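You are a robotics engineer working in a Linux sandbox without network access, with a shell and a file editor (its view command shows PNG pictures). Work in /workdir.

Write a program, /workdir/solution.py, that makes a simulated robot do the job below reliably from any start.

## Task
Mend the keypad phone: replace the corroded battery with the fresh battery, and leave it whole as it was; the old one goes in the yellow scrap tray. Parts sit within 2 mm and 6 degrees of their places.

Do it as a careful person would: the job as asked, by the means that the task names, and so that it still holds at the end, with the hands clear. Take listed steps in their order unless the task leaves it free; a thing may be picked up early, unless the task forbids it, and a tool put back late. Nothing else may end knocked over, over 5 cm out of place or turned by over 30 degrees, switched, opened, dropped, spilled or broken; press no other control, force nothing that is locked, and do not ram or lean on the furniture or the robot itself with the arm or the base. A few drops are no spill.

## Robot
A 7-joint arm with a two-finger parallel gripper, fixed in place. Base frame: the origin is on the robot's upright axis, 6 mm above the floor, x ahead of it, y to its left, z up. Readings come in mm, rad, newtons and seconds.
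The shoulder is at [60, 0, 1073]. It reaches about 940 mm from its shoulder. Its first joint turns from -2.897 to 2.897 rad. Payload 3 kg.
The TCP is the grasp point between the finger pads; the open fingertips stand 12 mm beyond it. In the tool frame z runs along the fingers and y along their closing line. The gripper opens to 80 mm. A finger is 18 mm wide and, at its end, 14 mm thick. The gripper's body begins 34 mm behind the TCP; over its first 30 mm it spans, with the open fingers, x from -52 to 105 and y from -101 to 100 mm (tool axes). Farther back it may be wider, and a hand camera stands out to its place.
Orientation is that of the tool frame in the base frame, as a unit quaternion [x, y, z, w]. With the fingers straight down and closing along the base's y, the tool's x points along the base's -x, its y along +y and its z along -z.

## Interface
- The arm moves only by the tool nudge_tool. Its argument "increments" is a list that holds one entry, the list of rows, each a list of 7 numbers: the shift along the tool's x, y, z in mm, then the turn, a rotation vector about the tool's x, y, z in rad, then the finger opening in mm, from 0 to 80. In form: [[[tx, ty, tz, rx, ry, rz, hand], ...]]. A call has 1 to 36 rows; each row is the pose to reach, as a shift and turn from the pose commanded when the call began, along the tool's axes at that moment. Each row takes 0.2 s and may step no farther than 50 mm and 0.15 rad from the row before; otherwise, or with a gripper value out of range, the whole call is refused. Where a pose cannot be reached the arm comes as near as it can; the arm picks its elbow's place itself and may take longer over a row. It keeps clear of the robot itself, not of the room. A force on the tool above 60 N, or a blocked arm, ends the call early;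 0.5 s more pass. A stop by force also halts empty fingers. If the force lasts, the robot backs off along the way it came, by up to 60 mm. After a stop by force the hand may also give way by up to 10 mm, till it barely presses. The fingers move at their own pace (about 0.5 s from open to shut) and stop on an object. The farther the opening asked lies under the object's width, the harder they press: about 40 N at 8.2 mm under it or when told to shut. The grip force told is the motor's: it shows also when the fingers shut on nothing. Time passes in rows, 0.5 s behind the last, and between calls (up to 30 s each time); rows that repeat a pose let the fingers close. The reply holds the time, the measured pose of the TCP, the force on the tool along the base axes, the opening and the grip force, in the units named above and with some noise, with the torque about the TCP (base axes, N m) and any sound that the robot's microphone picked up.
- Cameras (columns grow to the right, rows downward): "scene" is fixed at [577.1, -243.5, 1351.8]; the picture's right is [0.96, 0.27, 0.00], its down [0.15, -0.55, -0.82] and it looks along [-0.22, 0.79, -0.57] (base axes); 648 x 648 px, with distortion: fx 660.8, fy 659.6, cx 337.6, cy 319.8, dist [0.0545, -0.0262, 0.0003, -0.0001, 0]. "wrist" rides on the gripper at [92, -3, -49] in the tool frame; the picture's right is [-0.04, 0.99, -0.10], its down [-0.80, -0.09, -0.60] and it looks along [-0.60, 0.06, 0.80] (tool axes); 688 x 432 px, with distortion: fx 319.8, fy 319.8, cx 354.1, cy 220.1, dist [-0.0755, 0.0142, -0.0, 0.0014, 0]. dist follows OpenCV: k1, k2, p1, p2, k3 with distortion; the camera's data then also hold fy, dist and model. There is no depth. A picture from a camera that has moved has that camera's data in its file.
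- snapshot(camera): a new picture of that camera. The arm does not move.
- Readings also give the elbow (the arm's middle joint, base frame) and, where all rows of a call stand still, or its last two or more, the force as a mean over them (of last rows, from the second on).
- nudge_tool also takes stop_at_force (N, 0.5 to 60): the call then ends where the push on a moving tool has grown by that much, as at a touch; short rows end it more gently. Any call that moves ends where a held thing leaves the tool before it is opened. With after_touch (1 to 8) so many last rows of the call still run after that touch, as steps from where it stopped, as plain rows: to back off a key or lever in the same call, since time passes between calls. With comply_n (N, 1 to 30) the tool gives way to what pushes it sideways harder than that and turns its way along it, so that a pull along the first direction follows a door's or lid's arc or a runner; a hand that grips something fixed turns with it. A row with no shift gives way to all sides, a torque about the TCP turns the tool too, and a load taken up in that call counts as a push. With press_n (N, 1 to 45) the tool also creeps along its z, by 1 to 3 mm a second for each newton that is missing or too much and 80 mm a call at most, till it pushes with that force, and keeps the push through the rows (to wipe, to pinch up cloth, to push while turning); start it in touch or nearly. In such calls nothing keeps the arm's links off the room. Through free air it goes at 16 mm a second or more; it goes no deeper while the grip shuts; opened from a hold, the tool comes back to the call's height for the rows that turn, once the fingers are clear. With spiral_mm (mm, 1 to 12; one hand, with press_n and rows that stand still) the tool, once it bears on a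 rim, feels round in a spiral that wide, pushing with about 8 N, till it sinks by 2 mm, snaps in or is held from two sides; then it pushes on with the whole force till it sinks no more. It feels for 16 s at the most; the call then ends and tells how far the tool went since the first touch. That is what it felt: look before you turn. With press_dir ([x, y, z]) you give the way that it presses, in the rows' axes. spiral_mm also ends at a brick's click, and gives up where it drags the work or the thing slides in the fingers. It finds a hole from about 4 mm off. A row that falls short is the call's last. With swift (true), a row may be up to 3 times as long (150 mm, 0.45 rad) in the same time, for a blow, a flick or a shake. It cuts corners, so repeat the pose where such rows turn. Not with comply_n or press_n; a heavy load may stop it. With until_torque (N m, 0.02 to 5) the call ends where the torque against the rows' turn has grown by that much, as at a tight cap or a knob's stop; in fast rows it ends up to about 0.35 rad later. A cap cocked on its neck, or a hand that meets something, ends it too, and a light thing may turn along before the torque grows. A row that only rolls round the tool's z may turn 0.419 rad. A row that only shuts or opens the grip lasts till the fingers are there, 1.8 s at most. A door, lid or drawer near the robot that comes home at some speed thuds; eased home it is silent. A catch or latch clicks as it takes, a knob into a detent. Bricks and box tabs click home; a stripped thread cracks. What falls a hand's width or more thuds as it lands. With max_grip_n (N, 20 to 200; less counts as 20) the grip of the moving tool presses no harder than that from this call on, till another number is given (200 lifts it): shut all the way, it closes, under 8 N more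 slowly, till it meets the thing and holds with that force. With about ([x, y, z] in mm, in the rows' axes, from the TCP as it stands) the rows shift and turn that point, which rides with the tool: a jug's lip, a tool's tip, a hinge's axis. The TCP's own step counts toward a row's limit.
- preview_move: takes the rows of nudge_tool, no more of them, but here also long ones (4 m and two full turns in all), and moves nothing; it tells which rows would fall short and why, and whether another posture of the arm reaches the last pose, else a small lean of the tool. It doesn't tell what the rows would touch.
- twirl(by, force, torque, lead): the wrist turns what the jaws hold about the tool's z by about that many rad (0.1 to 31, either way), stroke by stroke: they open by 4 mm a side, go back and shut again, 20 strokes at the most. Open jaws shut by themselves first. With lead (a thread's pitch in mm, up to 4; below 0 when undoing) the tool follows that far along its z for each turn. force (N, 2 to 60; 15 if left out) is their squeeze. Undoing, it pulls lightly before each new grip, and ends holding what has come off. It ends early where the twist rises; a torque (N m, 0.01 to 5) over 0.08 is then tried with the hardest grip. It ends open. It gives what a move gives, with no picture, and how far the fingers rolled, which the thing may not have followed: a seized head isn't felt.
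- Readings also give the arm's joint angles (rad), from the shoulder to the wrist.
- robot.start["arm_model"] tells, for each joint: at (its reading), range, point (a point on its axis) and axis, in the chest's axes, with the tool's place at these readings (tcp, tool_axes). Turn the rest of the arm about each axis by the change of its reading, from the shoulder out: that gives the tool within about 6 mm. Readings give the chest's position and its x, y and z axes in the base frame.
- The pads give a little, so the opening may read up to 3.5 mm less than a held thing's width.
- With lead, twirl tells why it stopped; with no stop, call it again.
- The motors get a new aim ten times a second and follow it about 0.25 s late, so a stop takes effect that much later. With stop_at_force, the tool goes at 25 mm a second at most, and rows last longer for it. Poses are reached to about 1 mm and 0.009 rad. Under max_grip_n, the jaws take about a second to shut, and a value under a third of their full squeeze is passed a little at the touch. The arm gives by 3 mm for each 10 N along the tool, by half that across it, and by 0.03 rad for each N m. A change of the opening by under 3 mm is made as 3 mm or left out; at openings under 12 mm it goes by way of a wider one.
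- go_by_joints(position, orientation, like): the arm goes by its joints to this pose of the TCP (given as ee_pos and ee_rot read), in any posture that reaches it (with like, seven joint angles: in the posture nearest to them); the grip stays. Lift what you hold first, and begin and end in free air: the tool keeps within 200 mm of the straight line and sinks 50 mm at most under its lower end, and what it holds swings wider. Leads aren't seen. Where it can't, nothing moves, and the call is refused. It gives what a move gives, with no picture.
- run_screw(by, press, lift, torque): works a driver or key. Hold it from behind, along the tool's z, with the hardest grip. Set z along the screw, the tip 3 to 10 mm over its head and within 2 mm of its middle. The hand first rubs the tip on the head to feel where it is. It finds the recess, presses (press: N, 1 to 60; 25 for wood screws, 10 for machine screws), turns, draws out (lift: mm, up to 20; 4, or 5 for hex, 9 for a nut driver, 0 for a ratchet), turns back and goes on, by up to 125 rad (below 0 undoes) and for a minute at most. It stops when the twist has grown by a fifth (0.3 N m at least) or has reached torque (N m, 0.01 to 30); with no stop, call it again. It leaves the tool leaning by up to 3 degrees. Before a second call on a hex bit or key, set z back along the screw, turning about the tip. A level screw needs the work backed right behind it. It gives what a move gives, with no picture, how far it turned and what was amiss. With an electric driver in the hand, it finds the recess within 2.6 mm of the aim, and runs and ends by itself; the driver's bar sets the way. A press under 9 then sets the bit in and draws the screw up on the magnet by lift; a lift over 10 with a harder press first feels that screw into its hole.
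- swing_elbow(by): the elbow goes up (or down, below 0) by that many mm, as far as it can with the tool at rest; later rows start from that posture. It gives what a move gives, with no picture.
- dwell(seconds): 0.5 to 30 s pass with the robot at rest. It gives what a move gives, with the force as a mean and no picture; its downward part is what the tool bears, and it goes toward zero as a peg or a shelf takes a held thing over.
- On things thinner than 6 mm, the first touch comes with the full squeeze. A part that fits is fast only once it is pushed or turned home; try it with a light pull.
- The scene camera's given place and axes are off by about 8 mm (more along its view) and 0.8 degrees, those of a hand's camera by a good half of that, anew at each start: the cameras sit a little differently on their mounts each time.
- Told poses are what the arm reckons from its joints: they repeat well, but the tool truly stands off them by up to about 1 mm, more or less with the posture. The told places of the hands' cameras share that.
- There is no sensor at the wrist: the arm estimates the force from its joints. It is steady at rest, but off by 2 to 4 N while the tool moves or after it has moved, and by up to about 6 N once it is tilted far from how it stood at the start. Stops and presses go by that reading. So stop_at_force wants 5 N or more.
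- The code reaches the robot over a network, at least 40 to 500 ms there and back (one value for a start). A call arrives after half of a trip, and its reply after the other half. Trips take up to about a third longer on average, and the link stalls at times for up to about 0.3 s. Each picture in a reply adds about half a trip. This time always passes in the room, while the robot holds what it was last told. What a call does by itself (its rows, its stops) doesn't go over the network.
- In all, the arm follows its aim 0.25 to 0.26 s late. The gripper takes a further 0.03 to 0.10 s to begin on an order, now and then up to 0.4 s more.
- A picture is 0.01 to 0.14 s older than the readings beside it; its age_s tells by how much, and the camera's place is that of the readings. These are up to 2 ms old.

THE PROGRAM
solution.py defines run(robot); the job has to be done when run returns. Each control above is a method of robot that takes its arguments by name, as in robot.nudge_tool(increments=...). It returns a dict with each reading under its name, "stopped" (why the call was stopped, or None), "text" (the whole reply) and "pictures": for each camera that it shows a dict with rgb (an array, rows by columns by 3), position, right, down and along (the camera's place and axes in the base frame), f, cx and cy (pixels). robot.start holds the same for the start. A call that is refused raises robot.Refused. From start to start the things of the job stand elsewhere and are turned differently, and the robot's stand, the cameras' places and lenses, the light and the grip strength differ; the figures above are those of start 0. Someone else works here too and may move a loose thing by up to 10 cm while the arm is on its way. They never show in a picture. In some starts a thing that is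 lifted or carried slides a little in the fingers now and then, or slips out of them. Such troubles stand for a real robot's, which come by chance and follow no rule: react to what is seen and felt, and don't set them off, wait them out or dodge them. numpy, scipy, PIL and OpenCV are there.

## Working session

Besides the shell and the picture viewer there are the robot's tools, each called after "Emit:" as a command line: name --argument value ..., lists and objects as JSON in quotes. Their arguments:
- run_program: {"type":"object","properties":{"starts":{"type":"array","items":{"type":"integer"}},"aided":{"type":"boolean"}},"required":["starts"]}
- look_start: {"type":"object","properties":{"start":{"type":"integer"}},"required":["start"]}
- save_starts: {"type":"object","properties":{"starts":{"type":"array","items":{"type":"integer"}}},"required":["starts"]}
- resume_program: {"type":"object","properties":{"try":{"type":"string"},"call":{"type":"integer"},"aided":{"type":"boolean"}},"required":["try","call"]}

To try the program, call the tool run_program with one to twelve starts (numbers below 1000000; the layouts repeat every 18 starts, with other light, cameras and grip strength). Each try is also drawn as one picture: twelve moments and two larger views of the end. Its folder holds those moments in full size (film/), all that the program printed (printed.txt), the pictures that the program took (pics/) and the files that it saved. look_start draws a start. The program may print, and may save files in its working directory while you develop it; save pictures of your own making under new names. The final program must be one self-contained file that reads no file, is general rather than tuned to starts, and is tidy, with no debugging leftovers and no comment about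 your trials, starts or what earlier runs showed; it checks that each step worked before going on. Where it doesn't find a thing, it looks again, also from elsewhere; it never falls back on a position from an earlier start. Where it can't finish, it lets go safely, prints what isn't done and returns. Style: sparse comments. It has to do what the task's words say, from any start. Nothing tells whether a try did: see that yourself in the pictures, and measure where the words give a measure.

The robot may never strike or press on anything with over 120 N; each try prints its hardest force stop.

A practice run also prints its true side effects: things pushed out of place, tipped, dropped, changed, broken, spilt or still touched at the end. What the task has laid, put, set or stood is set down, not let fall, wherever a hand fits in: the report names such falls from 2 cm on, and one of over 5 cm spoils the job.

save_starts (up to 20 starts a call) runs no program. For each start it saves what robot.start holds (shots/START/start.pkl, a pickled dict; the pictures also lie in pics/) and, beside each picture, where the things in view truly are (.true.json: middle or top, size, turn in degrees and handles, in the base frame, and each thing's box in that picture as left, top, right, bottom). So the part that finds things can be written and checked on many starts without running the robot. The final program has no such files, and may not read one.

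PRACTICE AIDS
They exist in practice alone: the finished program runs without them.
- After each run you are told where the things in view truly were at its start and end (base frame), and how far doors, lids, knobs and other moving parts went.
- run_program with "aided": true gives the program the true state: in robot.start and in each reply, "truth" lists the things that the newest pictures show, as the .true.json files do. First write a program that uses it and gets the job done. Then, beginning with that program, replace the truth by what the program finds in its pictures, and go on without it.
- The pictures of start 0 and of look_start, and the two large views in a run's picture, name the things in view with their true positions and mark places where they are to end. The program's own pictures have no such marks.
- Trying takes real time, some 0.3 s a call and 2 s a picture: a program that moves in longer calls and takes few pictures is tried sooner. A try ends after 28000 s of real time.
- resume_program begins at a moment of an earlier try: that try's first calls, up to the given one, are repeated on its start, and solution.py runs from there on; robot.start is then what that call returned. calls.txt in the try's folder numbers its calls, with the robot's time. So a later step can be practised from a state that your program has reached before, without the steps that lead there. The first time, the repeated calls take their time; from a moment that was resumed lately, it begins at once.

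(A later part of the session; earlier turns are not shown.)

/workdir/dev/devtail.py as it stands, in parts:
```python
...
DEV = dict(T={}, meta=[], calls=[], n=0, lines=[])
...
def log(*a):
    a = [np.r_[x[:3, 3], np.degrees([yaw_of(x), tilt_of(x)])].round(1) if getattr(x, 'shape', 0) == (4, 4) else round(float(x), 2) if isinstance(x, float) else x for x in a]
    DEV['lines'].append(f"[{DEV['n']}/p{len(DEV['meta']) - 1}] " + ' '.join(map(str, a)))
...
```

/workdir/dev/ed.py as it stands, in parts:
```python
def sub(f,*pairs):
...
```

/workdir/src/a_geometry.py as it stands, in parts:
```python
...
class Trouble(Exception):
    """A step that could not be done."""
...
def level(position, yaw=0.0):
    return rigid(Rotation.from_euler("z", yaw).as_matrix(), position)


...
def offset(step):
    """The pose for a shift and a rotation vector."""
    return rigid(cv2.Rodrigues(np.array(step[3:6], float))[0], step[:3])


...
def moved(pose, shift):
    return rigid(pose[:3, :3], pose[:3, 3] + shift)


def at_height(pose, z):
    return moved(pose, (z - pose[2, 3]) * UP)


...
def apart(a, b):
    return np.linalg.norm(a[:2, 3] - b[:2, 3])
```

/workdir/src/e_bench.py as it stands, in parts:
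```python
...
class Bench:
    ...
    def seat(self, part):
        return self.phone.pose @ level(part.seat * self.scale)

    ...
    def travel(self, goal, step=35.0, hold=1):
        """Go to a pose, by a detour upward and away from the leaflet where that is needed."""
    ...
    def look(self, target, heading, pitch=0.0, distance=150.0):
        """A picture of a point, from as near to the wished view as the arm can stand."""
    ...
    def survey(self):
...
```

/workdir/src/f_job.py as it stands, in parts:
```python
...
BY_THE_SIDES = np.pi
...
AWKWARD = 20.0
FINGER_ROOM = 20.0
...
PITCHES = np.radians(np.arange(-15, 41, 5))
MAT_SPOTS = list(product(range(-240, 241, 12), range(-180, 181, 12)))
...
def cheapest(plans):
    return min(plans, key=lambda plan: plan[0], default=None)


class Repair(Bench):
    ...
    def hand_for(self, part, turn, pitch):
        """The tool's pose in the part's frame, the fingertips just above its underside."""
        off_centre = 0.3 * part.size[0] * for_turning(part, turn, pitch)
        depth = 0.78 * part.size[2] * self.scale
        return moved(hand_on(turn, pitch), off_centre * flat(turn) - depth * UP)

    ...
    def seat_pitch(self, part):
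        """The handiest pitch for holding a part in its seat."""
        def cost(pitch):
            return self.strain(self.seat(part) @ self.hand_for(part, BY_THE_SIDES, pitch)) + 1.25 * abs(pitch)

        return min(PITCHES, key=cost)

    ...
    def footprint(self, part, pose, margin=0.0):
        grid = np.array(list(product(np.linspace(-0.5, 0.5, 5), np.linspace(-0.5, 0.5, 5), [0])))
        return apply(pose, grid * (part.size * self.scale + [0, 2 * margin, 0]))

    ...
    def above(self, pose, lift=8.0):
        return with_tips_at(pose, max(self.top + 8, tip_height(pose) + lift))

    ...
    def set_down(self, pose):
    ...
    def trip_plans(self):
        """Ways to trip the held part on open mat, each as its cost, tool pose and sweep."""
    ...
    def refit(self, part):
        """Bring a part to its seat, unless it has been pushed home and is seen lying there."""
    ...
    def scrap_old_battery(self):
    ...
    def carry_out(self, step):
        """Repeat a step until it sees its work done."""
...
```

```bash
cd /workdir/dev && cat build.py && cat devtail.py 2>/dev/null | head -60; cat state.py; cat drop.py; cat fliptest.py; cat sm.py; cat ed.py; cat data.py; python3 build.py
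```

```text
import glob,sys
s=''.join(open(f).read() for f in sorted(glob.glob('/workdir/src/*.py')))
if 'final' in sys.argv: s=''.join(l for l in s.splitlines(True) if '#DEV' not in l)
else:
    s+=open('/workdir/dev/devtail.py').read()
    if 'extra' in sys.argv: s=s.replace('EXTRA = False','EXTRA = True')
    for a in sys.argv[1:]:
        if a.endswith('.py'): s+=open(a).read()
compile(s,'solution.py','exec'); open('/workdir/solution.py','w').write(s); print(len(s.splitlines()),'lines')


import pickle, traceback, time as _time
np.set_printoptions(suppress=True, precision=2, linewidth=200)
DEV = dict(T={}, meta=[], calls=[], n=0, lines=[])
_print = print
def log(*a):
    a = [np.r_[x[:3, 3], np.degrees([yaw_of(x), tilt_of(x)])].round(1) if getattr(x, 'shape', 0) == (4, 4) else round(float(x), 2) if isinstance(x, float) else x for x in a]
    DEV['lines'].append(f"[{DEV['n']}/p{len(DEV['meta']) - 1}] " + ' '.join(map(str, a)))
def print(*a):
    log('!!', *a); _print(f"[{DEV['n']}]", *a)
def error_of(part, pose):
    x = DEV['T'].get({'cover': 'battery cover', 'scrap tray': 'yellow scrap tray'}.get(part.name, part.name))
    return '' if not x else ('truth', (pose[:3, 3] - [*x['centre'][:2], x['foot_top_z'][1]]).round(1).tolist(), x['yaw'], x['tilt'])
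def dev_in_hand(s):
    if not EXTRA: return
    v = s.arm.picture(); s.head_in(v)
    f = fit(s.held.edges, [v], v.tool @ s.grip, s.scale, [4, 0.6, 2, 0.01, 0.05, 0.02])
    log('   (dev in hand)', step_between(v.tool @ s.grip, f.pose) * [1, 1, 1, 57, 57, 57], f.support)
class Spy:
    def __init__(s, robot):
        s.r = robot; s.start = robot.start; s.Refused = robot.Refused; s.now = robot.start
    def nudge_tool(s, **kw):
        r = s.now = s.r.nudge_tool(**kw); DEV['n'] += 1; rows = kw.pop('increments')[0]
        DEV['calls'].append(f"[{DEV['n']}] t{r['time']} n{len(rows)} {np.round(rows[-1], 3).tolist()} {kw} -> {r['ee_pos']} F {r.get('mean force', r['wrist_force'])} w {r['gripper_width']} g {r['grasp_force']} {r.get('heard') or ''} {r['stopped'] or ''}")
        if r.get('heard'): log('   heard', r['heard'])
        return r
    def snapshot(s, camera):
        r = s.r.snapshot(camera=camera); DEV['n'] += 1
        for x in r.pop('truth', []): DEV['T'][x['name']] = x
        if camera == 'wrist':
            DEV['meta'].append(dict(tag=str(DEV['n']) + 'c', cam={k: v for k, v in r['pictures']['wrist'].items() if k != 'rgb'}, pos=s.now['ee_pos'], quat=s.now['ee_rot'], width=s.now['gripper_width'], truth=dict(DEV['T'])))
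        return r
_run = run
EXTRA = False
def run(robot):
    t = _time.process_time()
    try: _run(Spy(robot))
    except Exception: print(traceback.format_exc())
    finally:
        _print('calls', DEV['n'], 'pics', len(DEV['meta']), 'cpu', round(_time.process_time() - t))
        pickle.dump(DEV['meta'], open('meta.pkl', 'wb')); open('log.txt', 'w').write('\n'.join(DEV['lines']) + '\n'); open('moves.txt', 'w').write('\n'.join(DEV['calls']) + '\n')
"""state.py RUN steps 'python that sets part poses'  -> solution.py that resumes with the survey of RUN"""
from lib import *
import lib, pickle, sys, base64, zlib, os
lib.VERBOSE=False
run,first,extra=sys.argv[1],int(sys.argv[2]),sys.argv[3]
M,f=calib2(run); V=[view_of(m,f.mount) for m in M[1:9]]
board=find_board(V,f.pose[:3,3]); mat=Mat(V[:3],at_height(f.pose,f.pose[2,3]-31*f.scale)); mat.free=mat.free.astype(np.float32).round()
st=pickle.load(open('/workdir/shots/0/start.pkl','rb'))
cam=dict(M[1]['cam'],rgb=np.zeros((2,2,3)))
start={'arm_model':st['arm_model'],'chest position':st['chest position'],'pictures':{'wrist':cam},'ee_pos':M[1]['pos'],'ee_rot':M[1]['quat']}
L=lines(run,'old in bay'); pat=None
if L:
    v=view_of(M[L[0][0]],f.mount); pat=hues(v.flatten(f.pose@level(BATTERY_SEAT*f.scale),(25,15),f.scale)[0])
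call=int(sys.argv[4]); P={}
def pose_of(x): return level(x[:3],np.radians(x[3]))
for n,t in dict(tray='scrap tray',fresh='fresh battery',cover='cover',old='corroded battery').items():
    L=lines(run,'located '+t); A=[l for l in L if int(re.match(r'\[(\d+)',l[2])[1])>call]
    P[n]=pose_of((A[:1] or L[-1:])[0][1]) if L else f.pose
stand=max([(resemblance(FR,v,p,f.scale),p) for FR in [Part('fresh',BATTERY,fresh_edges,light,sketch(BATTERY,(15,24,-15,15,.2)))] for v in V[:3] for p in search(FR,v,[f.pose[2,3]-13],f.scale,lambda p:mat.outside(p[:3,3]).max()<0 and board.clearance([p[:3,3]])>0)],key=lambda e:e[0])[1]
if first<2: P['fresh']=stand
def plain(x): return {k:plain(v) for k,v in x.items()} if isinstance(x,dict) else x.tolist() if hasattr(x,'tolist') else x
S=plain(dict(start=start,pose=f.pose,scale=f.scale,mount=f.mount,board=board.__dict__,mat=mat.__dict__,pat=pat,P=P))
open('tmp_state.py','w').write(f'''
import base64, zlib
def _run(robot):
    S = pickle.loads(zlib.decompress(base64.b64decode({base64.b64encode(zlib.compress(pickle.dumps(S)))!r})))
    robot.start = S['start']; r = Repair(robot); r.arm.now = robot.now = robot.r.dwell(seconds=0.5); r.arm.opening = r.arm.width
    A = np.array
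    r.phone.pose, r.scale, r.arm.mount = A(S['pose']), S['scale'], A(S['mount'])
    r.board = Board(A(S['board']['pose']), S['board']['half_width']); r.mat = Mat.__new__(Mat); r.mat.__dict__ = {{k: A(v) for k, v in S['mat'].items()}}
    if S['pat']: r.old.pattern = A(S['pat'], np.float32)
    for n, p in S['P'].items(): getattr(r, n).pose = A(p)
    r.fixtures = [(r.mat.frame @ level([x * r.scale, 0, 0]), np.multiply(z, r.scale)) for x, z in JIG_BOXES] + [(at_height(A({stand.tolist()}), r.table), BATTERY_STAND)]
    r.untouched = {{r.old}} if {first} < 1 else set()
    {extra}
    for step in [r.take_off_cover, r.scrap_old_battery, r.fit_fresh_battery, r.close_phone, r.stand_back][{first}:]:
        print(step.__name__, r.carry_out(step))
''')
os.system('python3 build.py tmp_state.py')

_nudge = Spy.nudge_tool
def _dropping(s, **kw):
    if not hasattr(s, 'rng'):
        s.rng = np.random.default_rng(int(np.sum(s.start['pictures']['wrist']['rgb'])) + SEED); s.left = 3
    rows = kw['increments'][0]; w = s.now['gripper_width']
    if len(kw) == 1 and rows[-1][6] == 0 and 20 < w < 62 and s.now['grasp_force'] > 10 and s.left \
            and np.linalg.norm(rows[-1][:3]) > 60 and s.rng.random() < 0.55:
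        s.left -= 1
        k = int(s.rng.integers(0, max(1, len(rows) - 1)))
        rows = [r[:6] + [0.0 if i < k else w + 9] for i, r in enumerate(rows + rows[-1:] * 3)][:k + 2]
        _nudge(s, increments=[rows]); log('DROPPED', k)
        return _nudge(s, increments=[[[0, 0, -6, 0, 0, 0, w + 9]] * 2 + [[0, 0, -6, 0, 0, 0, 0]] * 2])
    return _nudge(s, **kw)
Spy.nudge_tool = _dropping
SEED = 1

def _run(robot):
    r = Repair(robot); r.survey(); r.carry_out(r.take_off_cover)
    r.drop_in_tray = r.park
    with suppress(Trouble): r.scrap_old_battery()
    for part in (r.old, r.cover):
        part.overturned = True
        def step():
            r.refit(part)
            return any('turn over' in l for l in DEV['lines'][-2:])
        r.carry_out(step)
        r.look(part.pose[:3, 3], r.outward, 0.35, 170); log('PIC')
import sys,glob,re
pat=sys.argv[2] if len(sys.argv)>2 else '!!'
for d in sorted(glob.glob(f'/workdir/runs/{sys.argv[1]}_*'),key=lambda d:int(d.split('start')[-1])):
    L=[re.sub(r'\s+',' ',l)[:int(sys.argv[3]) if len(sys.argv)>3 else 110] for l in open(d+'/log.txt') if re.search(pat,l)]
    print(d.split('_')[-1],*L,sep='\n  ' if len(L)>2 else ' ')
def sub(f,*pairs):
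    p='/workdir/src/'+f+'.py'; s=open(p).read()
    for a,b in pairs:
        if isinstance(a,tuple):
            i=s.index(a[0]); j=s.index(a[1],i+1) if a[1] else len(s); s=s[:i]+b+s[j:]
        else:
            assert s.count(a)==1,(s.count(a),a); s=s.replace(a,b)
    open(p,'w').write(s)
import pickle, glob, cv2, numpy as np, json
def load(run):
    M = pickle.load(open(f'/workdir/runs/{run}/meta.pkl', 'rb'))
    fs = sorted(glob.glob(f'/workdir/runs/{run}/pics/*_wrist.png'))[1:]
    assert len(fs) == len(M), (len(fs), len(M))
    for m, f in zip(M, fs): m['file'] = f
    return M
def pic(m): return dict(m['cam'], rgb=cv2.imread(m['file'])[..., ::-1].copy())
def sheet(ims, out, cols=3, sc=1.0, labels=None):
    ims = [cv2.resize(i, None, fx=sc, fy=sc, interpolation=cv2.INTER_CUBIC if sc > 1 else cv2.INTER_AREA) for i in ims]
    h = max(i.shape[0] for i in ims); w = max(i.shape[1] for i in ims)
    M = np.zeros(((len(ims) + cols - 1) // cols * h, cols * w, 3), np.uint8)
    for k, i in enumerate(ims):
        if i.ndim == 2: i = np.dstack([i] * 3)
        i = np.ascontiguousarray(i)
        if labels: cv2.putText(i, str(labels[k]), (3, 13), 0, 0.45, (255, 255, 0), 1)
        M[k // cols * h:k // cols * h + i.shape[0], k % cols * w:k % cols * w + i.shape[1]] = i
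    cv2.imwrite(out, M[..., ::-1])
if __name__ == '__main__':
    import sys
    ims = []; L = []
    for a in sys.argv[3:]:
        run, tags = a.split(':')
        for k, m in enumerate(load(run)):
            if m['tag'] in tags.split(',') or str(k) in tags.split(','): ims.append(pic(m)['rgb']); L.append(f"{run} {k} {m['tag']}")
    sheet(ims, '/workdir/pics/m.png', int(sys.argv[1]), float(sys.argv[2]), L)
1549 lines
```

Emit:
run_program --starts '[54,55,56,57,58,59,60,61,62,63,64,65]'

```text
start 54: the program ran to its end; ended at 230 s after 176 calls; force stops 0; side effects: none; picture: runs/040_start54/film.png
truly, at the start (base frame, mm): fresh battery middle [299.0, 505.0, 753.0], turned -53.0 degrees; red keypad phone middle [436.0, 491.0, 758.0], turned -52.0 degrees; battery cover middle [427.0, 502.0, 762.0], turned -52.0 degrees; scrap top [570.0, 325.0, 738.0], turned -47.0 degrees; battery rest middle [300.0, 500.0, 742.0], turned -54.0 degrees
truly, at the end (base frame, mm): red keypad phone middle [436.0, 491.0, 758.0], turned -52.0 degrees; battery cover middle [427.0, 502.0, 762.0], turned -51.0 degrees; corroded battery middle [568.0, 327.0, 741.0], turned -50.0 degrees; scrap top [570.0, 325.0, 738.0], turned -47.0 degrees; battery rest middle [300.0, 500.0, 742.0], turned -54.0 degrees; yellow scrap tray middle [570.0, 325.0, 747.0], turned -47.0 degrees; leaflet middle [662.0, 529.0, 867.0], turned -48.0 degrees; eye cup middle [557.0, 110.0, 744.0], turned -101.0 degrees
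[176] The phone is mended.
calls 176 pics 42 cpu 8

start 55: the program ran to its end; ended at 286 s after 200 calls; force stops 0; side effects: none; picture: runs/040_start55/film.png
truly, at the start (base frame, mm): fresh battery middle [201.0, 851.0, 754.0], turned -42.0 degrees; red keypad phone middle [277.0, 631.0, 762.0], turned -39.0 degrees; battery cover middle [265.0, 641.0, 766.0], turned -39.0 degrees; scrap top [443.0, 489.0, 741.0], turned -37.0 degrees; eye cup middle [499.0, 317.0, 745.0], turned -52.0 degrees; eye cup middle [541.0, 245.0, 745.0], turned -10.0 degrees; yellow scrap tray middle [443.0, 489.0, 749.0], turned -37.0 degrees; optical head middle [688.0, 387.0, 808.0], turned -28.0 degrees
truly, at the end (base frame, mm): red keypad phone middle [277.0, 631.0, 762.0], turned -39.0 degrees; battery cover middle [265.0, 641.0, 766.0], turned -39.0 degrees; corroded battery middle [442.0, 490.0, 743.0], turned -40.0 degrees; scrap top [443.0, 489.0, 741.0], turned -37.0 degrees; yellow scrap tray middle [443.0, 489.0, 749.0], turned -37.0 degrees; battery rest middle [199.0, 849.0, 744.0], turned -29.0 degrees; leaflet middle [488.0, 848.0, 869.0], turned -35.0 degrees; eye cup middle [499.0, 317.0, 745.0], turned -52.0 degrees
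[200] The phone is mended.
calls 200 pics 46 cpu 10

start 56: the program ran to its end; ended at 242 s after 181 calls; force stops 0; side effects: none; picture: runs/040_start56/film.png
truly, at the start (base frame, mm): fresh battery middle [839.0, -311.0, 754.0], turned 157.0 degrees; red keypad phone middle [696.0, -407.0, 760.0], turned -141.0 degrees; battery cover middle [707.0, -398.0, 764.0], turned -141.0 degrees; scrap top [527.0, -501.0, 740.0], turned -152.0 degrees; eye cup middle [319.0, -612.0, 745.0], turned 168.0 degrees; yellow scrap tray middle [527.0, -501.0, 748.0], turned -152.0 degrees; eye cup middle [243.0, -691.0, 745.0], turned -119.0 degrees; stop collar middle [163.0, -674.0, 743.0], turned -108.0 degrees; optical head middle [367.0, -739.0, 807.0], turned 174.0 degrees
truly, at the end (base frame, mm): red keypad phone middle [696.0, -407.0, 760.0], turned -141.0 degrees; battery cover middle [707.0, -398.0, 764.0], turned -141.0 degrees; corroded battery middle [529.0, -499.0, 742.0], turned -150.0 degrees; scrap top [527.0, -501.0, 740.0], turned -152.0 degrees; yellow scrap tray middle [527.0, -501.0, 748.0], turned -152.0 degrees; battery rest middle [836.0, -309.0, 744.0], turned -170.0 degrees; leaflet middle [746.0, -653.0, 869.0], turned -140.0 degrees
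[181] The phone is mended.
calls 181 pics 42 cpu 8

start 57: the program ran to its end; ended at 346 s after 214 calls; force stops 0; side effects: none; picture: runs/040_start57/film.png
truly, at the start (base frame, mm): fresh battery middle [53.0, 694.0, 763.0], turned 100.0 degrees; red keypad phone middle [216.0, 635.0, 770.0], turned -44.0 degrees; battery cover middle [207.0, 644.0, 773.0], turned -44.0 degrees; scrap top [347.0, 461.0, 750.0], turned -57.0 degrees; optical head middle [600.0, 321.0, 816.0], turned -29.0 degrees; eye cup middle [445.0, 195.0, 755.0], turned -39.0 degrees; eye cup middle [513.0, 216.0, 755.0], turned -33.0 degrees; yellow scrap tray middle [347.0, 461.0, 759.0], turned -57.0 degrees; stop collar middle [584.0, 132.0, 754.0], turned -94.0 degrees
truly, at the end (base frame, mm): red keypad phone middle [216.0, 635.0, 770.0], turned -44.0 degrees; battery cover middle [207.0, 644.0, 773.0], turned -44.0 degrees; corroded battery middle [346.0, 462.0, 753.0], turned -30.0 degrees; scrap top [347.0, 461.0, 750.0], turned -57.0 degrees; leaflet middle [296.0, 795.0, 879.0], turned -39.0 degrees; battery rest middle [50.0, 699.0, 753.0], turned -83.0 degrees; yellow scrap tray middle [347.0, 461.0, 759.0], turned -57.0 degrees
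[66] Trouble: the part slipped out of the fingers.
[214] The phone is mended.
calls 214 pics 47 cpu 10

start 58: the program ran to its end; ended at 232 s after 183 calls; force stops 0; side effects: none; picture: runs/040_start58/film.png
truly, at the start (base frame, mm): fresh battery middle [182.0, 770.0, 751.0], turned -47.0 degrees; red keypad phone middle [330.0, 639.0, 758.0], turned -43.0 degrees; battery cover middle [320.0, 649.0, 761.0], turned -43.0 degrees; scrap top [446.0, 493.0, 737.0], turned -38.0 degrees; yellow scrap tray middle [446.0, 493.0, 745.0], turned -38.0 degrees; eye cup middle [554.0, 282.0, 742.0], turned -40.0 degrees; optical head middle [653.0, 334.0, 806.0], turned -24.0 degrees
truly, at the end (base frame, mm): red keypad phone middle [330.0, 639.0, 758.0], turned -43.0 degrees; battery cover middle [320.0, 649.0, 761.0], turned -43.0 degrees; corroded battery middle [449.0, 465.0, 740.0], turned -42.0 degrees; scrap top [446.0, 493.0, 737.0], turned -38.0 degrees; yellow scrap tray middle [446.0, 493.0, 745.0], turned -38.0 degrees; battery rest middle [183.0, 765.0, 741.0], turned -40.0 degrees; leaflet middle [478.0, 845.0, 866.0], turned -27.0 degrees
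[183] The phone is mended.
calls 183 pics 46 cpu 11

start 59: the program ran to its end; ended at 248 s after 183 calls; force stops 0; side effects: none; picture: runs/040_start59/film.png
truly, at the start (base frame, mm): fresh battery middle [393.0, 574.0, 760.0], turned -22.0 degrees; red keypad phone middle [275.0, 702.0, 767.0], turned -41.0 degrees; battery cover middle [264.0, 711.0, 770.0], turned -41.0 degrees; scrap top [55.0, 772.0, 747.0], turned -67.0 degrees; eye cup middle [504.0, 281.0, 751.0], turned 12.0 degrees; battery rest middle [397.0, 577.0, 750.0], turned -26.0 degrees; eye cup middle [567.0, 246.0, 751.0], turned -14.0 degrees; optical head middle [700.0, 410.0, 817.0], turned 19.0 degrees; stop collar middle [673.0, 292.0, 750.0], turned 6.0 degrees
truly, at the end (base frame, mm): red keypad phone middle [275.0, 702.0, 767.0], turned -41.0 degrees; battery cover middle [264.0, 711.0, 770.0], turned -41.0 degrees; corroded battery middle [53.0, 774.0, 749.0], turned -40.0 degrees; scrap top [55.0, 772.0, 747.0], turned -67.0 degrees; yellow scrap tray middle [55.0, 772.0, 755.0], turned -67.0 degrees; battery rest middle [397.0, 577.0, 750.0], turned -26.0 degrees; leaflet middle [503.0, 821.0, 875.0], turned -54.0 degrees
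[183] The phone is mended.
calls 183 pics 42 cpu 9

start 60: the program ran to its end; ended at 252 s after 169 calls; force stops 0; side effects: none; picture: runs/040_start60/film.png
truly, at the start (base frame, mm): fresh battery middle [38.0, 675.0, 750.0], turned -24.0 degrees; red keypad phone middle [276.0, 645.0, 757.0], turned -42.0 degrees; battery cover middle [265.0, 654.0, 761.0], turned -42.0 degrees; scrap top [421.0, 485.0, 737.0], turned -54.0 degrees; battery rest middle [39.0, 680.0, 740.0], turned -40.0 degrees
truly, at the end (base frame, mm): red keypad phone middle [276.0, 645.0, 757.0], turned -42.0 degrees; battery cover middle [265.0, 654.0, 761.0], turned -42.0 degrees; corroded battery middle [420.0, 486.0, 740.0], turned -50.0 degrees; scrap top [421.0, 485.0, 737.0], turned -54.0 degrees; yellow scrap tray middle [421.0, 485.0, 746.0], turned -54.0 degrees; battery rest middle [39.0, 680.0, 740.0], turned -40.0 degrees; leaflet middle [517.0, 840.0, 866.0], turned -37.0 degrees
[169] The phone is mended.
calls 169 pics 42 cpu 8

start 61: the program ran to its end; ended at 227 s after 180 calls; force stops 0; side effects: none; picture: runs/040_start61/film.png
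truly, at the start (base frame, mm): fresh battery middle [599.0, 395.0, 763.0], turned 115.0 degrees; red keypad phone middle [470.0, 558.0, 772.0], turned -51.0 degrees; battery cover middle [460.0, 570.0, 776.0], turned -51.0 degrees; scrap top [305.0, 671.0, 750.0], turned 131.0 degrees; battery rest middle [601.0, 391.0, 753.0], turned 110.0 degrees
truly, at the end (base frame, mm): red keypad phone middle [470.0, 558.0, 772.0], turned -51.0 degrees; battery cover middle [460.0, 570.0, 776.0], turned -51.0 degrees; corroded battery middle [303.0, 673.0, 753.0], turned -50.0 degrees; scrap top [305.0, 671.0, 750.0], turned 131.0 degrees; battery rest middle [601.0, 391.0, 753.0], turned 110.0 degrees; yellow scrap tray middle [305.0, 671.0, 759.0], turned 131.0 degrees; leaflet middle [721.0, 621.0, 879.0], turned -52.0 degrees
[180] The phone is mended.
calls 180 pics 42 cpu 8

start 62: the program ran to its end; ended at 342 s after 228 calls; force stops 0; side effects: none; picture: runs/040_start62/film.png
truly, at the start (base frame, mm): fresh battery middle [454.0, 589.0, 761.0], turned 145.0 degrees; red keypad phone middle [285.0, 712.0, 768.0], turned -38.0 degrees; battery cover middle [274.0, 721.0, 771.0], turned -38.0 degrees; scrap top [96.0, 742.0, 748.0], turned -14.0 degrees
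truly, at the end (base frame, mm): red keypad phone middle [285.0, 712.0, 768.0], turned -38.0 degrees; battery cover middle [274.0, 721.0, 771.0], turned -38.0 degrees; corroded battery middle [92.0, 743.0, 750.0], turned -40.0 degrees; scrap top [96.0, 742.0, 748.0], turned -14.0 degrees; yellow scrap tray middle [96.0, 742.0, 757.0], turned -14.0 degrees; battery rest middle [455.0, 584.0, 751.0], turned -50.0 degrees; leaflet middle [462.0, 865.0, 876.0], turned -49.0 degrees; eye cup middle [506.0, 363.0, 753.0], turned -74.0 degrees
[100] Trouble: the part slipped out of the fingers.
[228] The phone is mended.
calls 228 pics 54 cpu 12

start 63: the program ran to its end; ended at 347 s after 209 calls; force stops 0; side effects: none; picture: runs/040_start63/film.png
truly, at the start (base frame, mm): fresh battery middle [41.0, 552.0, 754.0], turned 107.0 degrees; red keypad phone middle [270.0, 558.0, 762.0], turned -40.0 degrees; battery cover middle [259.0, 567.0, 765.0], turned -40.0 degrees; scrap top [433.0, 403.0, 741.0], turned -44.0 degrees; battery rest middle [39.0, 557.0, 744.0], turned -58.0 degrees; leaflet middle [394.0, 668.0, 870.0], turned -42.0 degrees
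truly, at the end (base frame, mm): red keypad phone middle [270.0, 558.0, 762.0], turned -40.0 degrees; battery cover middle [259.0, 567.0, 765.0], turned -40.0 degrees; corroded battery middle [432.0, 405.0, 744.0], turned -100.0 degrees; scrap top [433.0, 403.0, 741.0], turned -44.0 degrees; leaflet middle [394.0, 668.0, 870.0], turned -42.0 degrees; battery rest middle [39.0, 557.0, 744.0], turned -58.0 degrees; yellow scrap tray middle [433.0, 403.0, 750.0], turned -44.0 degrees
[209] The phone is mended.
calls 209 pics 46 cpu 9

start 64: the program ran to its end; ended at 290 s after 177 calls; force stops 0; side effects: none; picture: runs/040_start64/film.png
truly, at the start (base frame, mm): fresh battery middle [266.0, 663.0, 751.0], turned 86.0 degrees; red keypad phone middle [349.0, 532.0, 758.0], turned -46.0 degrees; battery cover middle [338.0, 543.0, 761.0], turned -46.0 degrees; scrap top [468.0, 372.0, 737.0], turned -27.0 degrees
truly, at the end (base frame, mm): red keypad phone middle [349.0, 532.0, 758.0], turned -46.0 degrees; battery cover middle [338.0, 543.0, 761.0], turned -46.0 degrees; corroded battery middle [465.0, 375.0, 740.0], turned -60.0 degrees; scrap top [468.0, 372.0, 737.0], turned -27.0 degrees; battery rest middle [263.0, 660.0, 741.0], turned -66.0 degrees; leaflet middle [481.0, 683.0, 866.0], turned -42.0 degrees; yellow scrap tray middle [468.0, 372.0, 746.0], turned -27.0 degrees
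[177] The phone is mended.
calls 177 pics 42 cpu 8

start 65: the program ran to its end; ended at 212 s after 171 calls; force stops 0; side effects: none; picture: runs/040_start65/film.png
truly, at the start (base frame, mm): fresh battery middle [5.0, 716.0, 756.0], turned 167.0 degrees; red keypad phone middle [230.0, 684.0, 763.0], turned -39.0 degrees; battery cover middle [218.0, 694.0, 766.0], turned -39.0 degrees; scrap top [358.0, 568.0, 741.0], turned -30.0 degrees; eye cup middle [444.0, 348.0, 745.0], turned -52.0 degrees; yellow scrap tray middle [358.0, 568.0, 749.0], turned -30.0 degrees; eye cup middle [507.0, 264.0, 745.0], turned -23.0 degrees; optical head middle [591.0, 375.0, 808.0], turned -23.0 degrees
truly, at the end (base frame, mm): red keypad phone middle [230.0, 684.0, 763.0], turned -39.0 degrees; battery cover middle [218.0, 694.0, 766.0], turned -39.0 degrees; corroded battery middle [357.0, 568.0, 744.0], turned -30.0 degrees; scrap top [358.0, 568.0, 741.0], turned -30.0 degrees; battery rest middle [9.0, 715.0, 745.0], turned -17.0 degrees; yellow scrap tray middle [358.0, 568.0, 749.0], turned -30.0 degrees; leaflet middle [424.0, 829.0, 869.0], turned -34.0 degrees
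[171] The phone is mended.
calls 171 pics 42 cpu 8
```

```bash
cd /workdir/dev && grep -v 'cand\|match\|   pull' ../runs/040_start58/log.txt | sed -n 14,45p | cut -c1-170; python3 sm.py 040 'off seat' | head -70
```

```text
[36/p10] set down True [0.09 1.25 1.11] [247.  569.7 741.6 -43.    0. ]
[39/p10] == take_off_cover 51.7
[46/p13] located cover [246.9 570.5 741.3 -42.9   0. ] 
[46/p13] == scrap_old_battery 58.3
[48/p14] old in bay [-0.17 -0.01 -0.86  0.    0.    0.  ] 0.99
[50/p15] located scrap tray [444.6 494.8 750.9 140.    0. ] 
[50/p15] grasp corroded battery [180.   0.] 0.0 98.93 39.86
[52/p16]    head [-0.03 -0.02 -0.3   0.    0.    0.04] 0.99
[54/p16]    descent False -0.16
[59/p16] grip 31.5 32.8 39.8
[64/p17]    head [-0.    0.02  0.11  0.    0.   -0.  ] 1.0
[67/p18]    tray [1. 0.]
[70/p18] set down True [ 0.87  0.19 -0.99] [444.6 494.8 743.9 -40.    0. ]
[73/p18] == scrap_old_battery 94.1
[76/p19] located scrap tray [444.5 494.1 750.6 -40.    0. ] 
[90/p26] located corroded battery [449.8 464.8 742.4 -42.    0. ] 
[90/p26] grasp corroded battery [180.   0.] 20.0 184.78 27.73
[90/p26] == fit_fresh_battery 118.7
[96/p29] located fresh battery [182.6 770.4 754.  -46.7   0. ] 
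[96/p29]    off seat [-187.55   -4.81   -9.7     0.      0.     -3.74]
[96/p29] grasp fresh battery [180.   0.] 0.0 16.16 27.34
[98/p30]    still there [-0.16 -0.02  0.23  0.06  0.09 -0.06] 1.0
[100/p30]    descent False 0.34
[105/p30] grip 31.4 32.8 40.3
[108/p31]    in hand [-0.08  0.14  0.99  0.04 -0.16 -0.01] 0.95
[108/p31]    head [ 0.25 -0.04 -0.    0.    0.    0.01] 1.0
[114/p32]    in hand [-0.05  0.   -0.03  0.05  0.01 -0.08] 1.0
[114/p32]    head [-0.19  0.08  0.11  0.    0.   -0.02] 1.0
[123/p32]    lowered [-0.21  0.4  -1.45  0.08  0.15  0.1 ] [0.3 0.  0.2]
[127/p32] push [-1.03 -3.2  10.35] [-0.06 -0.35  1.3 ] [-0.05 -0.17 -6.4 ]
[128/p32]    pushed [-0.27  0.05 -0.15  0.08  0.15  0.1 ] [0.4 0.8 0.5]
[130/p32] == fit_fresh_battery 167.5
start54
  [88/p25] off seat [-85.88 -99.2 -8.17 0. 0. -1.66] 
  [122/p31] off seat [-0.39 -0. 0.33 0. 0. 0.2 ] 
  [128/p34] off seat [ 23.49 -106.83 -23.65 0. 0. 0.16] 
  [174/p40] off seat [0.02 0.19 0.12 0. 0. 0.26] 
start55
  [88/p25] off seat [-186.52 122.22 -11.42 0. 0. -2.6 ] 
  [109/p29] off seat [-120.36 -35.73 -25.54 0. 0. 0.05] 
  [147/p35] off seat [-0.74 0.44 -0. 0. 0. -0.02] 
  [153/p38] off seat [ 0.23 -120.52 -25.03 0. 0. -0.11] 
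  [198/p44] off seat [-0.23 -0.12 0.35 0. 0. -0.06] 
start56
  [90/p25] off seat [-160.82 15.62 -8.7 0. 0. -61.71] 
  [127/p31] off seat [-0.28 0.53 0.82 0. 0. -0.12] 
  [133/p34] off seat [ -0.11 -106.91 -23.24 0. 0. 0.07] 
  [179/p40] off seat [-0.07 -0.13 0.11 0. 0. -0.25] 
start57
  [109/p30] off seat [-148.81 -71.41 -8.71 0. 0. 143.05] 
  [160/p36] off seat [-0.08 0.62 0.14 0. 0. -0.01] 
  [166/p39] off seat [ 0.05 -108.2 -23.14 0. 0. -0.36] 
  [212/p45] off seat [-0.16 0.07 -0.03 0. 0. -0.09] 
start58
  [96/p29] off seat [-187.55 -4.81 -9.7 0. 0. -3.74] 
  [137/p35] off seat [-0.58 0.01 -0.43 0. 0. -0.02] 
  [143/p38] off seat [ -0.6 -107.55 -24.29 0. 0. 0.05] 
  [181/p44] off seat [-0.24 0.01 -0.06 0. 0. -0.21] 
start59
  [88/p25] off seat [183.91 -18.96 -10. 0. 0. 19.01] 
  [126/p31] off seat [-0.06 -0.34 -0.02 0. 0. -0.06] 
  [132/p34] off seat [ 0.72 -109.07 -23.81 0. 0. 0.44] 
  [181/p40] off seat [-0.23 0.03 -0.39 0. 0. -0.06] 
start60
  [84/p25] off seat [-186.97 -136.15 -9.43 0. 0. 17.78] 
  [125/p31] off seat [-0.35 0.39 0.47 0. 0. 0.03] 
  [131/p34] off seat [ -0.33 -107.73 -23.69 0. 0. 0.05] 
  [167/p40] off seat [-0.14 0.03 0.37 0. 0. 0.14] 
start61
  [87/p25] off seat [218.48 -3.35 -11.44 0. 0. 164.33] 
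  [123/p31] off seat [-0.65 0.06 0.25 0. 0. -0.05] 
  [129/p34] off seat [ -0.14 -119.01 -25.18 0. 0. -0.05] 
  [178/p40] off seat [-0.1 0.07 0.3 0. 0. 0.1 ] 
start62
  [89/p25] off seat [ 219.82 7.11 -9.92 -0. -0. -175.76] 
  [108/p29] off seat [ 30.29 -0.01 5.85 2.83 -11.8 -25.7 ] 
  [128/p33] off seat [131.58 11.15 -24.78 0. 0. 0.06] 
  [170/p39] off seat [-0.23 0.55 -0.19 0. 0. 0.05] 
  [184/p46] off seat [ 85.38 -123.16 -24.17 0. 0. -0.24] 
  [226/p52] off seat [ 0.04 0.1 -0.01 0. 0. -0.24] 
start63
  [88/p25] off seat [-160.16 -152.14 -10.57 0. 0. 146.21] 
  [127/p31] off seat [-0.28 0.35 0.45 0. 0. -0.02] 
  [133/p34] off seat [ -0.35 -119.65 -24.57 0. 0. -0.22] 
  [156/p38] off seat [ 59.74 -120.11 -24.65 0. 0. 0.19] 
  [207/p44] off seat [-0.08 0.02 0.48 0. 0. -0.19] 
start64
  [89/p25] off seat [-141.63 31.76 -9.15 0. 0. 131.04] 
  [132/p31] off seat [-0.35 0.15 0.39 0. 0. -0.05] 
  [138/p34] off seat [ -0.27 -119.94 -23.7 0. 0. 0.01] 
  [175/p40] off seat [-0.15 0.16 0.24 0. 0. 0.07] 
start65
  [88/p25] off seat [-183.45 -117.02 -9.77 -0. -0. -152.56] 
  [125/p31] off seat [0.05 0.41 0.2 0. 0. 0.14] 
  [131/p34] off seat [ 0.89 -120.8 -25.38 0. 0. -0.12] 
  [169/p40] off seat [-0. 0.23 0.34 0. 0. -0.21] 
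```

View /workdir/runs/040_start62/film.png

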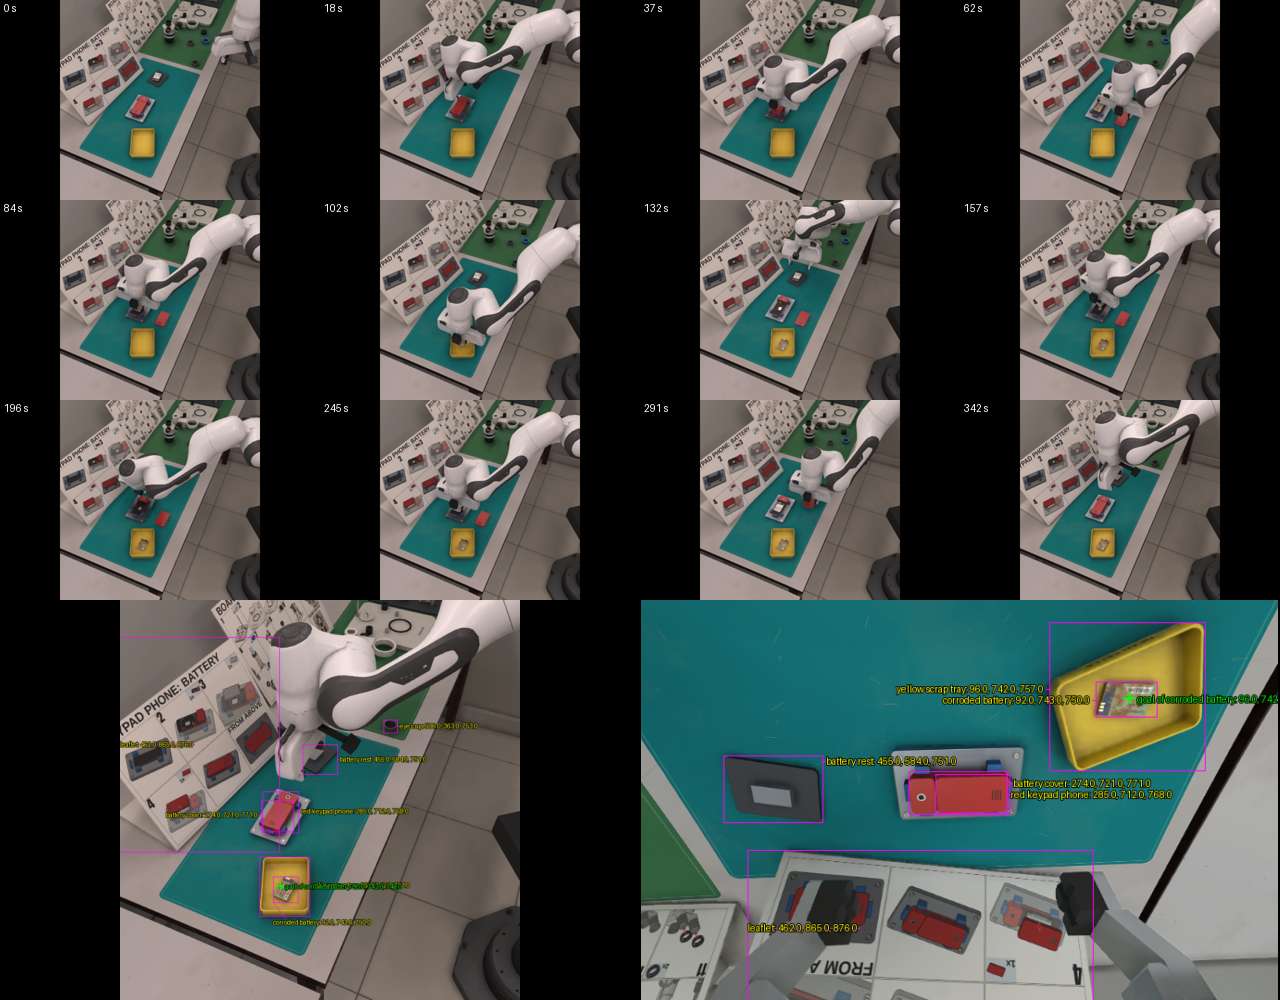

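```bash
cd /workdir/dev && rm -rf src_040 && cp -r ../src src_040 && cat > e.py <<'EOF'
from ed import sub
sub('f_job',
(('    def park(self):','    def trip_plans'),'''    def parking_cost(self, pose):
        return apart(pose, self.arm.pose) / 400 + 2 * sum(apart(pose, spot) < 50 for spot in self.used_spots)

    def park(self):
        """Lay the held part on bare mat, where it is easy to take up again."""
        part, hand = self.held, np.linalg.inv(self.grip)
        grasps = TURNING_GRASPS if part.overturned else [(BY_THE_SIDES, self.seat_pitch(part))]
        regrasps = [self.hand_for(part, *grasp) for grasp in grasps]
        height = self.table + part.size[2] * self.scale
        best, lowest = None, np.inf
        for (x, y), turn in product(MAT_SPOTS, np.arange(-3, 4) / 2):
            cost = np.hypot(x, y) / 100 + abs(turn)
            if cost > lowest:
                continue
            pose = at_height(self.seat(part) @ level([x, y, 0], turn), height)
            room = self.room(self.footprint(part, pose, FINGER_ROOM), part).min()
            if room > 6:
                cost += max(0, 1 - room / 20) + self.parking_cost(pose) + self.strain(pose @ hand)
                cost += min(AWKWARD, *(self.strain(pose @ regrasp) for regrasp in regrasps))
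                if cost < lowest:
                    best, lowest = pose, cost
        if best is None:
            raise Trouble(f"there is no room to lay down the {part.name}")
        self.set_down(best)

'''),
(('def for_turning','def cheapest'),'''def for_turning(part, turn, pitch):
    return part.overturned and (turn, pitch) in TURNING_GRASPS


'''),
('MAT_SPOTS = ','TURNING_GRASPS = [(0.0, PITCHES[-1]), (BY_THE_SIDES, PITCHES[-1])]\nMAT_SPOTS = '),
('''                strain = self.strain(start) + self.strain(moved(start, sweep))
                yield strain + 100 / room + apart(start, self.arm.pose) / 300, start, sweep
''','''                approach = self.above(start @ offset([0, 0, 0, 0, 0.9, 0]))
                strain = sum(map(self.strain, (approach, start, moved(start, sweep))))
                yield strain + 100 / room + self.parking_cost(start), approach, start, sweep
'''),
('each as its cost, tool pose and sweep','each as its cost, two tool poses and sweep'),
('''        cost, start, sweep = cheapest(self.trip_plans()) or (np.inf, None, None)
        if cost == np.inf:
            raise Trouble(f"there is no room to turn the {part.name} over")
''','''        plan = cheapest(self.trip_plans())
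        if not plan:
            raise Trouble(f"there is no room to turn the {part.name} over")
        cost = plan[0]  #DEV
        _, approach, start, sweep = plan
        self.used_spots.append(start)
'''),
('self.travel(self.above(start @ offset([0, 0, 0, 0, 0.9, 0])), step=25)','self.travel(approach, step=25)'),
('return min(plans, key=lambda plan: plan[0], default=None)','return min((plan for plan in plans if plan[0] < AWKWARD), key=lambda plan: plan[0], default=None)'),
('if not plan or plan[0] >= AWKWARD:','if not plan:'),
)
EOF
python3 e.py && cat > fliptest.py <<'EOF'

def _run(robot):
    r = Repair(robot); r.survey(); r.carry_out(r.take_off_cover)
    r.drop_in_tray = r.park
    with suppress(Trouble): r.scrap_old_battery()
    for part in (r.old, r.cover):
        part.overturned = True
        n = [0]
        def step():
            n[0] += 1
            if n[0] > 4: return True
            r.refit(part)
            return any('turn over' in l for l in DEV['lines'][-2:])
        r.carry_out(step)
        r.look(part.pose[:3, 3], r.outward, 0.35, 170); log('PIC')
EOF
python3 build.py fliptest.py
```

```text
1570 lines
```

Emit:
run_program --starts '[1022,1023,1024,1025]' --aided true

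```text
start 1022: the program ran to its end; ended at 258 s after 165 calls; force stops 0; side effects: none; picture: runs/041_start1022/film.png
truly, at the start (base frame, mm): fresh battery middle [297.0, 745.0, 765.0], turned -73.0 degrees; red keypad phone middle [418.0, 579.0, 774.0], turned -52.0 degrees; battery cover middle [409.0, 590.0, 777.0], turned -52.0 degrees; scrap top [526.0, 422.0, 752.0], turned -65.0 degrees
truly, at the end (base frame, mm): fresh battery middle [297.0, 745.0, 765.0], turned -73.0 degrees; red keypad phone middle [418.0, 579.0, 774.0], turned -52.0 degrees; battery cover middle [303.0, 530.0, 752.0], turned 129.0 degrees; corroded battery middle [422.0, 364.0, 751.0], turned -49.0 degrees; scrap top [526.0, 422.0, 752.0], turned -65.0 degrees; battery rest middle [298.0, 741.0, 756.0], turned -73.0 degrees; yellow scrap tray middle [526.0, 422.0, 761.0], turned -65.0 degrees; leaflet middle [626.0, 665.0, 881.0], turned -51.0 degrees; eye cup middle [596.0, 219.0, 758.0], turned -78.0 degrees
calls 165 pics 36 cpu 17

start 1023: the program ran to its end; ended at 479 s after 252 calls; force stops 0; side effects: none; picture: runs/041_start1023/film.png
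truly, at the start (base frame, mm): fresh battery middle [259.0, 680.0, 757.0], turned 152.0 degrees; red keypad phone middle [406.0, 608.0, 765.0], turned -48.0 degrees; battery cover middle [396.0, 619.0, 768.0], turned -48.0 degrees; scrap top [533.0, 435.0, 744.0], turned -31.0 degrees; battery rest middle [260.0, 682.0, 747.0], turned -55.0 degrees
truly, at the end (base frame, mm): fresh battery middle [259.0, 680.0, 757.0], turned 152.0 degrees; red keypad phone middle [406.0, 608.0, 766.0], turned -48.0 degrees; battery cover middle [355.0, 485.0, 743.0], turned -48.0 degrees; corroded battery middle [604.0, 527.0, 743.0], turned -55.0 degrees; scrap top [533.0, 435.0, 744.0], turned -31.0 degrees; yellow scrap tray middle [533.0, 435.0, 752.0], turned -31.0 degrees; battery rest middle [260.0, 682.0, 747.0], turned -55.0 degrees; leaflet middle [533.0, 806.0, 873.0], turned -30.0 degrees
calls 252 pics 46 cpu 23

start 1024: the program ran to its end; ended at 428 s after 258 calls; force stops 0; side effects: none; picture: runs/041_start1024/film.png
truly, at the start (base frame, mm): fresh battery middle [144.0, 732.0, 763.0], turned 148.0 degrees; red keypad phone middle [292.0, 761.0, 769.0], turned -41.0 degrees; battery cover middle [281.0, 770.0, 773.0], turned -41.0 degrees; scrap top [432.0, 633.0, 749.0], turned -36.0 degrees; eye cup middle [525.0, 362.0, 753.0], turned -38.0 degrees; eye cup middle [593.0, 332.0, 753.0], turned -71.0 degrees; stop collar middle [665.0, 230.0, 752.0], turned -30.0 degrees; optical head middle [667.0, 494.0, 820.0], turned -61.0 degrees
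truly, at the end (base frame, mm): fresh battery middle [144.0, 732.0, 763.0], turned 148.0 degrees; red keypad phone middle [292.0, 761.0, 769.0], turned -41.0 degrees; battery cover middle [311.0, 585.0, 748.0], turned -41.0 degrees; corroded battery middle [165.0, 871.0, 747.0], turned 45.0 degrees; scrap top [432.0, 633.0, 749.0], turned -36.0 degrees; yellow scrap tray middle [432.0, 633.0, 757.0], turned -36.0 degrees; battery rest middle [144.0, 728.0, 752.0], turned -47.0 degrees; eye cup middle [525.0, 362.0, 753.0], turned -38.0 degrees; optical head middle [667.0, 494.0, 820.0], turned -61.0 degrees; leaflet middle [417.0, 988.0, 877.0], turned -52.0 degrees
[134] Trouble: there is no room to turn the corroded battery over.
[160] Trouble: there is no room to turn the corroded battery over.
calls 258 pics 52 cpu 37

start 1025: the program ran to its end; ended at 284 s after 164 calls; force stops 0; side effects: none; picture: runs/041_start1025/film.png
truly, at the start (base frame, mm): fresh battery middle [254.0, 745.0, 757.0], turned 133.0 degrees; red keypad phone middle [381.0, 610.0, 763.0], turned -40.0 degrees; battery cover middle [370.0, 619.0, 766.0], turned -40.0 degrees; scrap top [504.0, 475.0, 743.0], turned -45.0 degrees; yellow scrap tray middle [504.0, 475.0, 752.0], turned -45.0 degrees; eye cup middle [590.0, 239.0, 748.0], turned 17.0 degrees; battery rest middle [250.0, 746.0, 747.0], turned -53.0 degrees; leaflet middle [566.0, 745.0, 872.0], turned -25.0 degrees
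truly, at the end (base frame, mm): fresh battery middle [254.0, 745.0, 757.0], turned 133.0 degrees; red keypad phone middle [381.0, 610.0, 763.0], turned -40.0 degrees; battery cover middle [263.0, 551.0, 743.0], turned 140.0 degrees; corroded battery middle [412.0, 412.0, 742.0], turned -39.0 degrees; scrap top [504.0, 475.0, 743.0], turned -45.0 degrees; battery rest middle [250.0, 746.0, 747.0], turned -53.0 degrees; yellow scrap tray middle [504.0, 475.0, 752.0], turned -45.0 degrees; leaflet middle [566.0, 745.0, 872.0], turned -25.0 degrees
calls 164 pics 40 cpu 17
```

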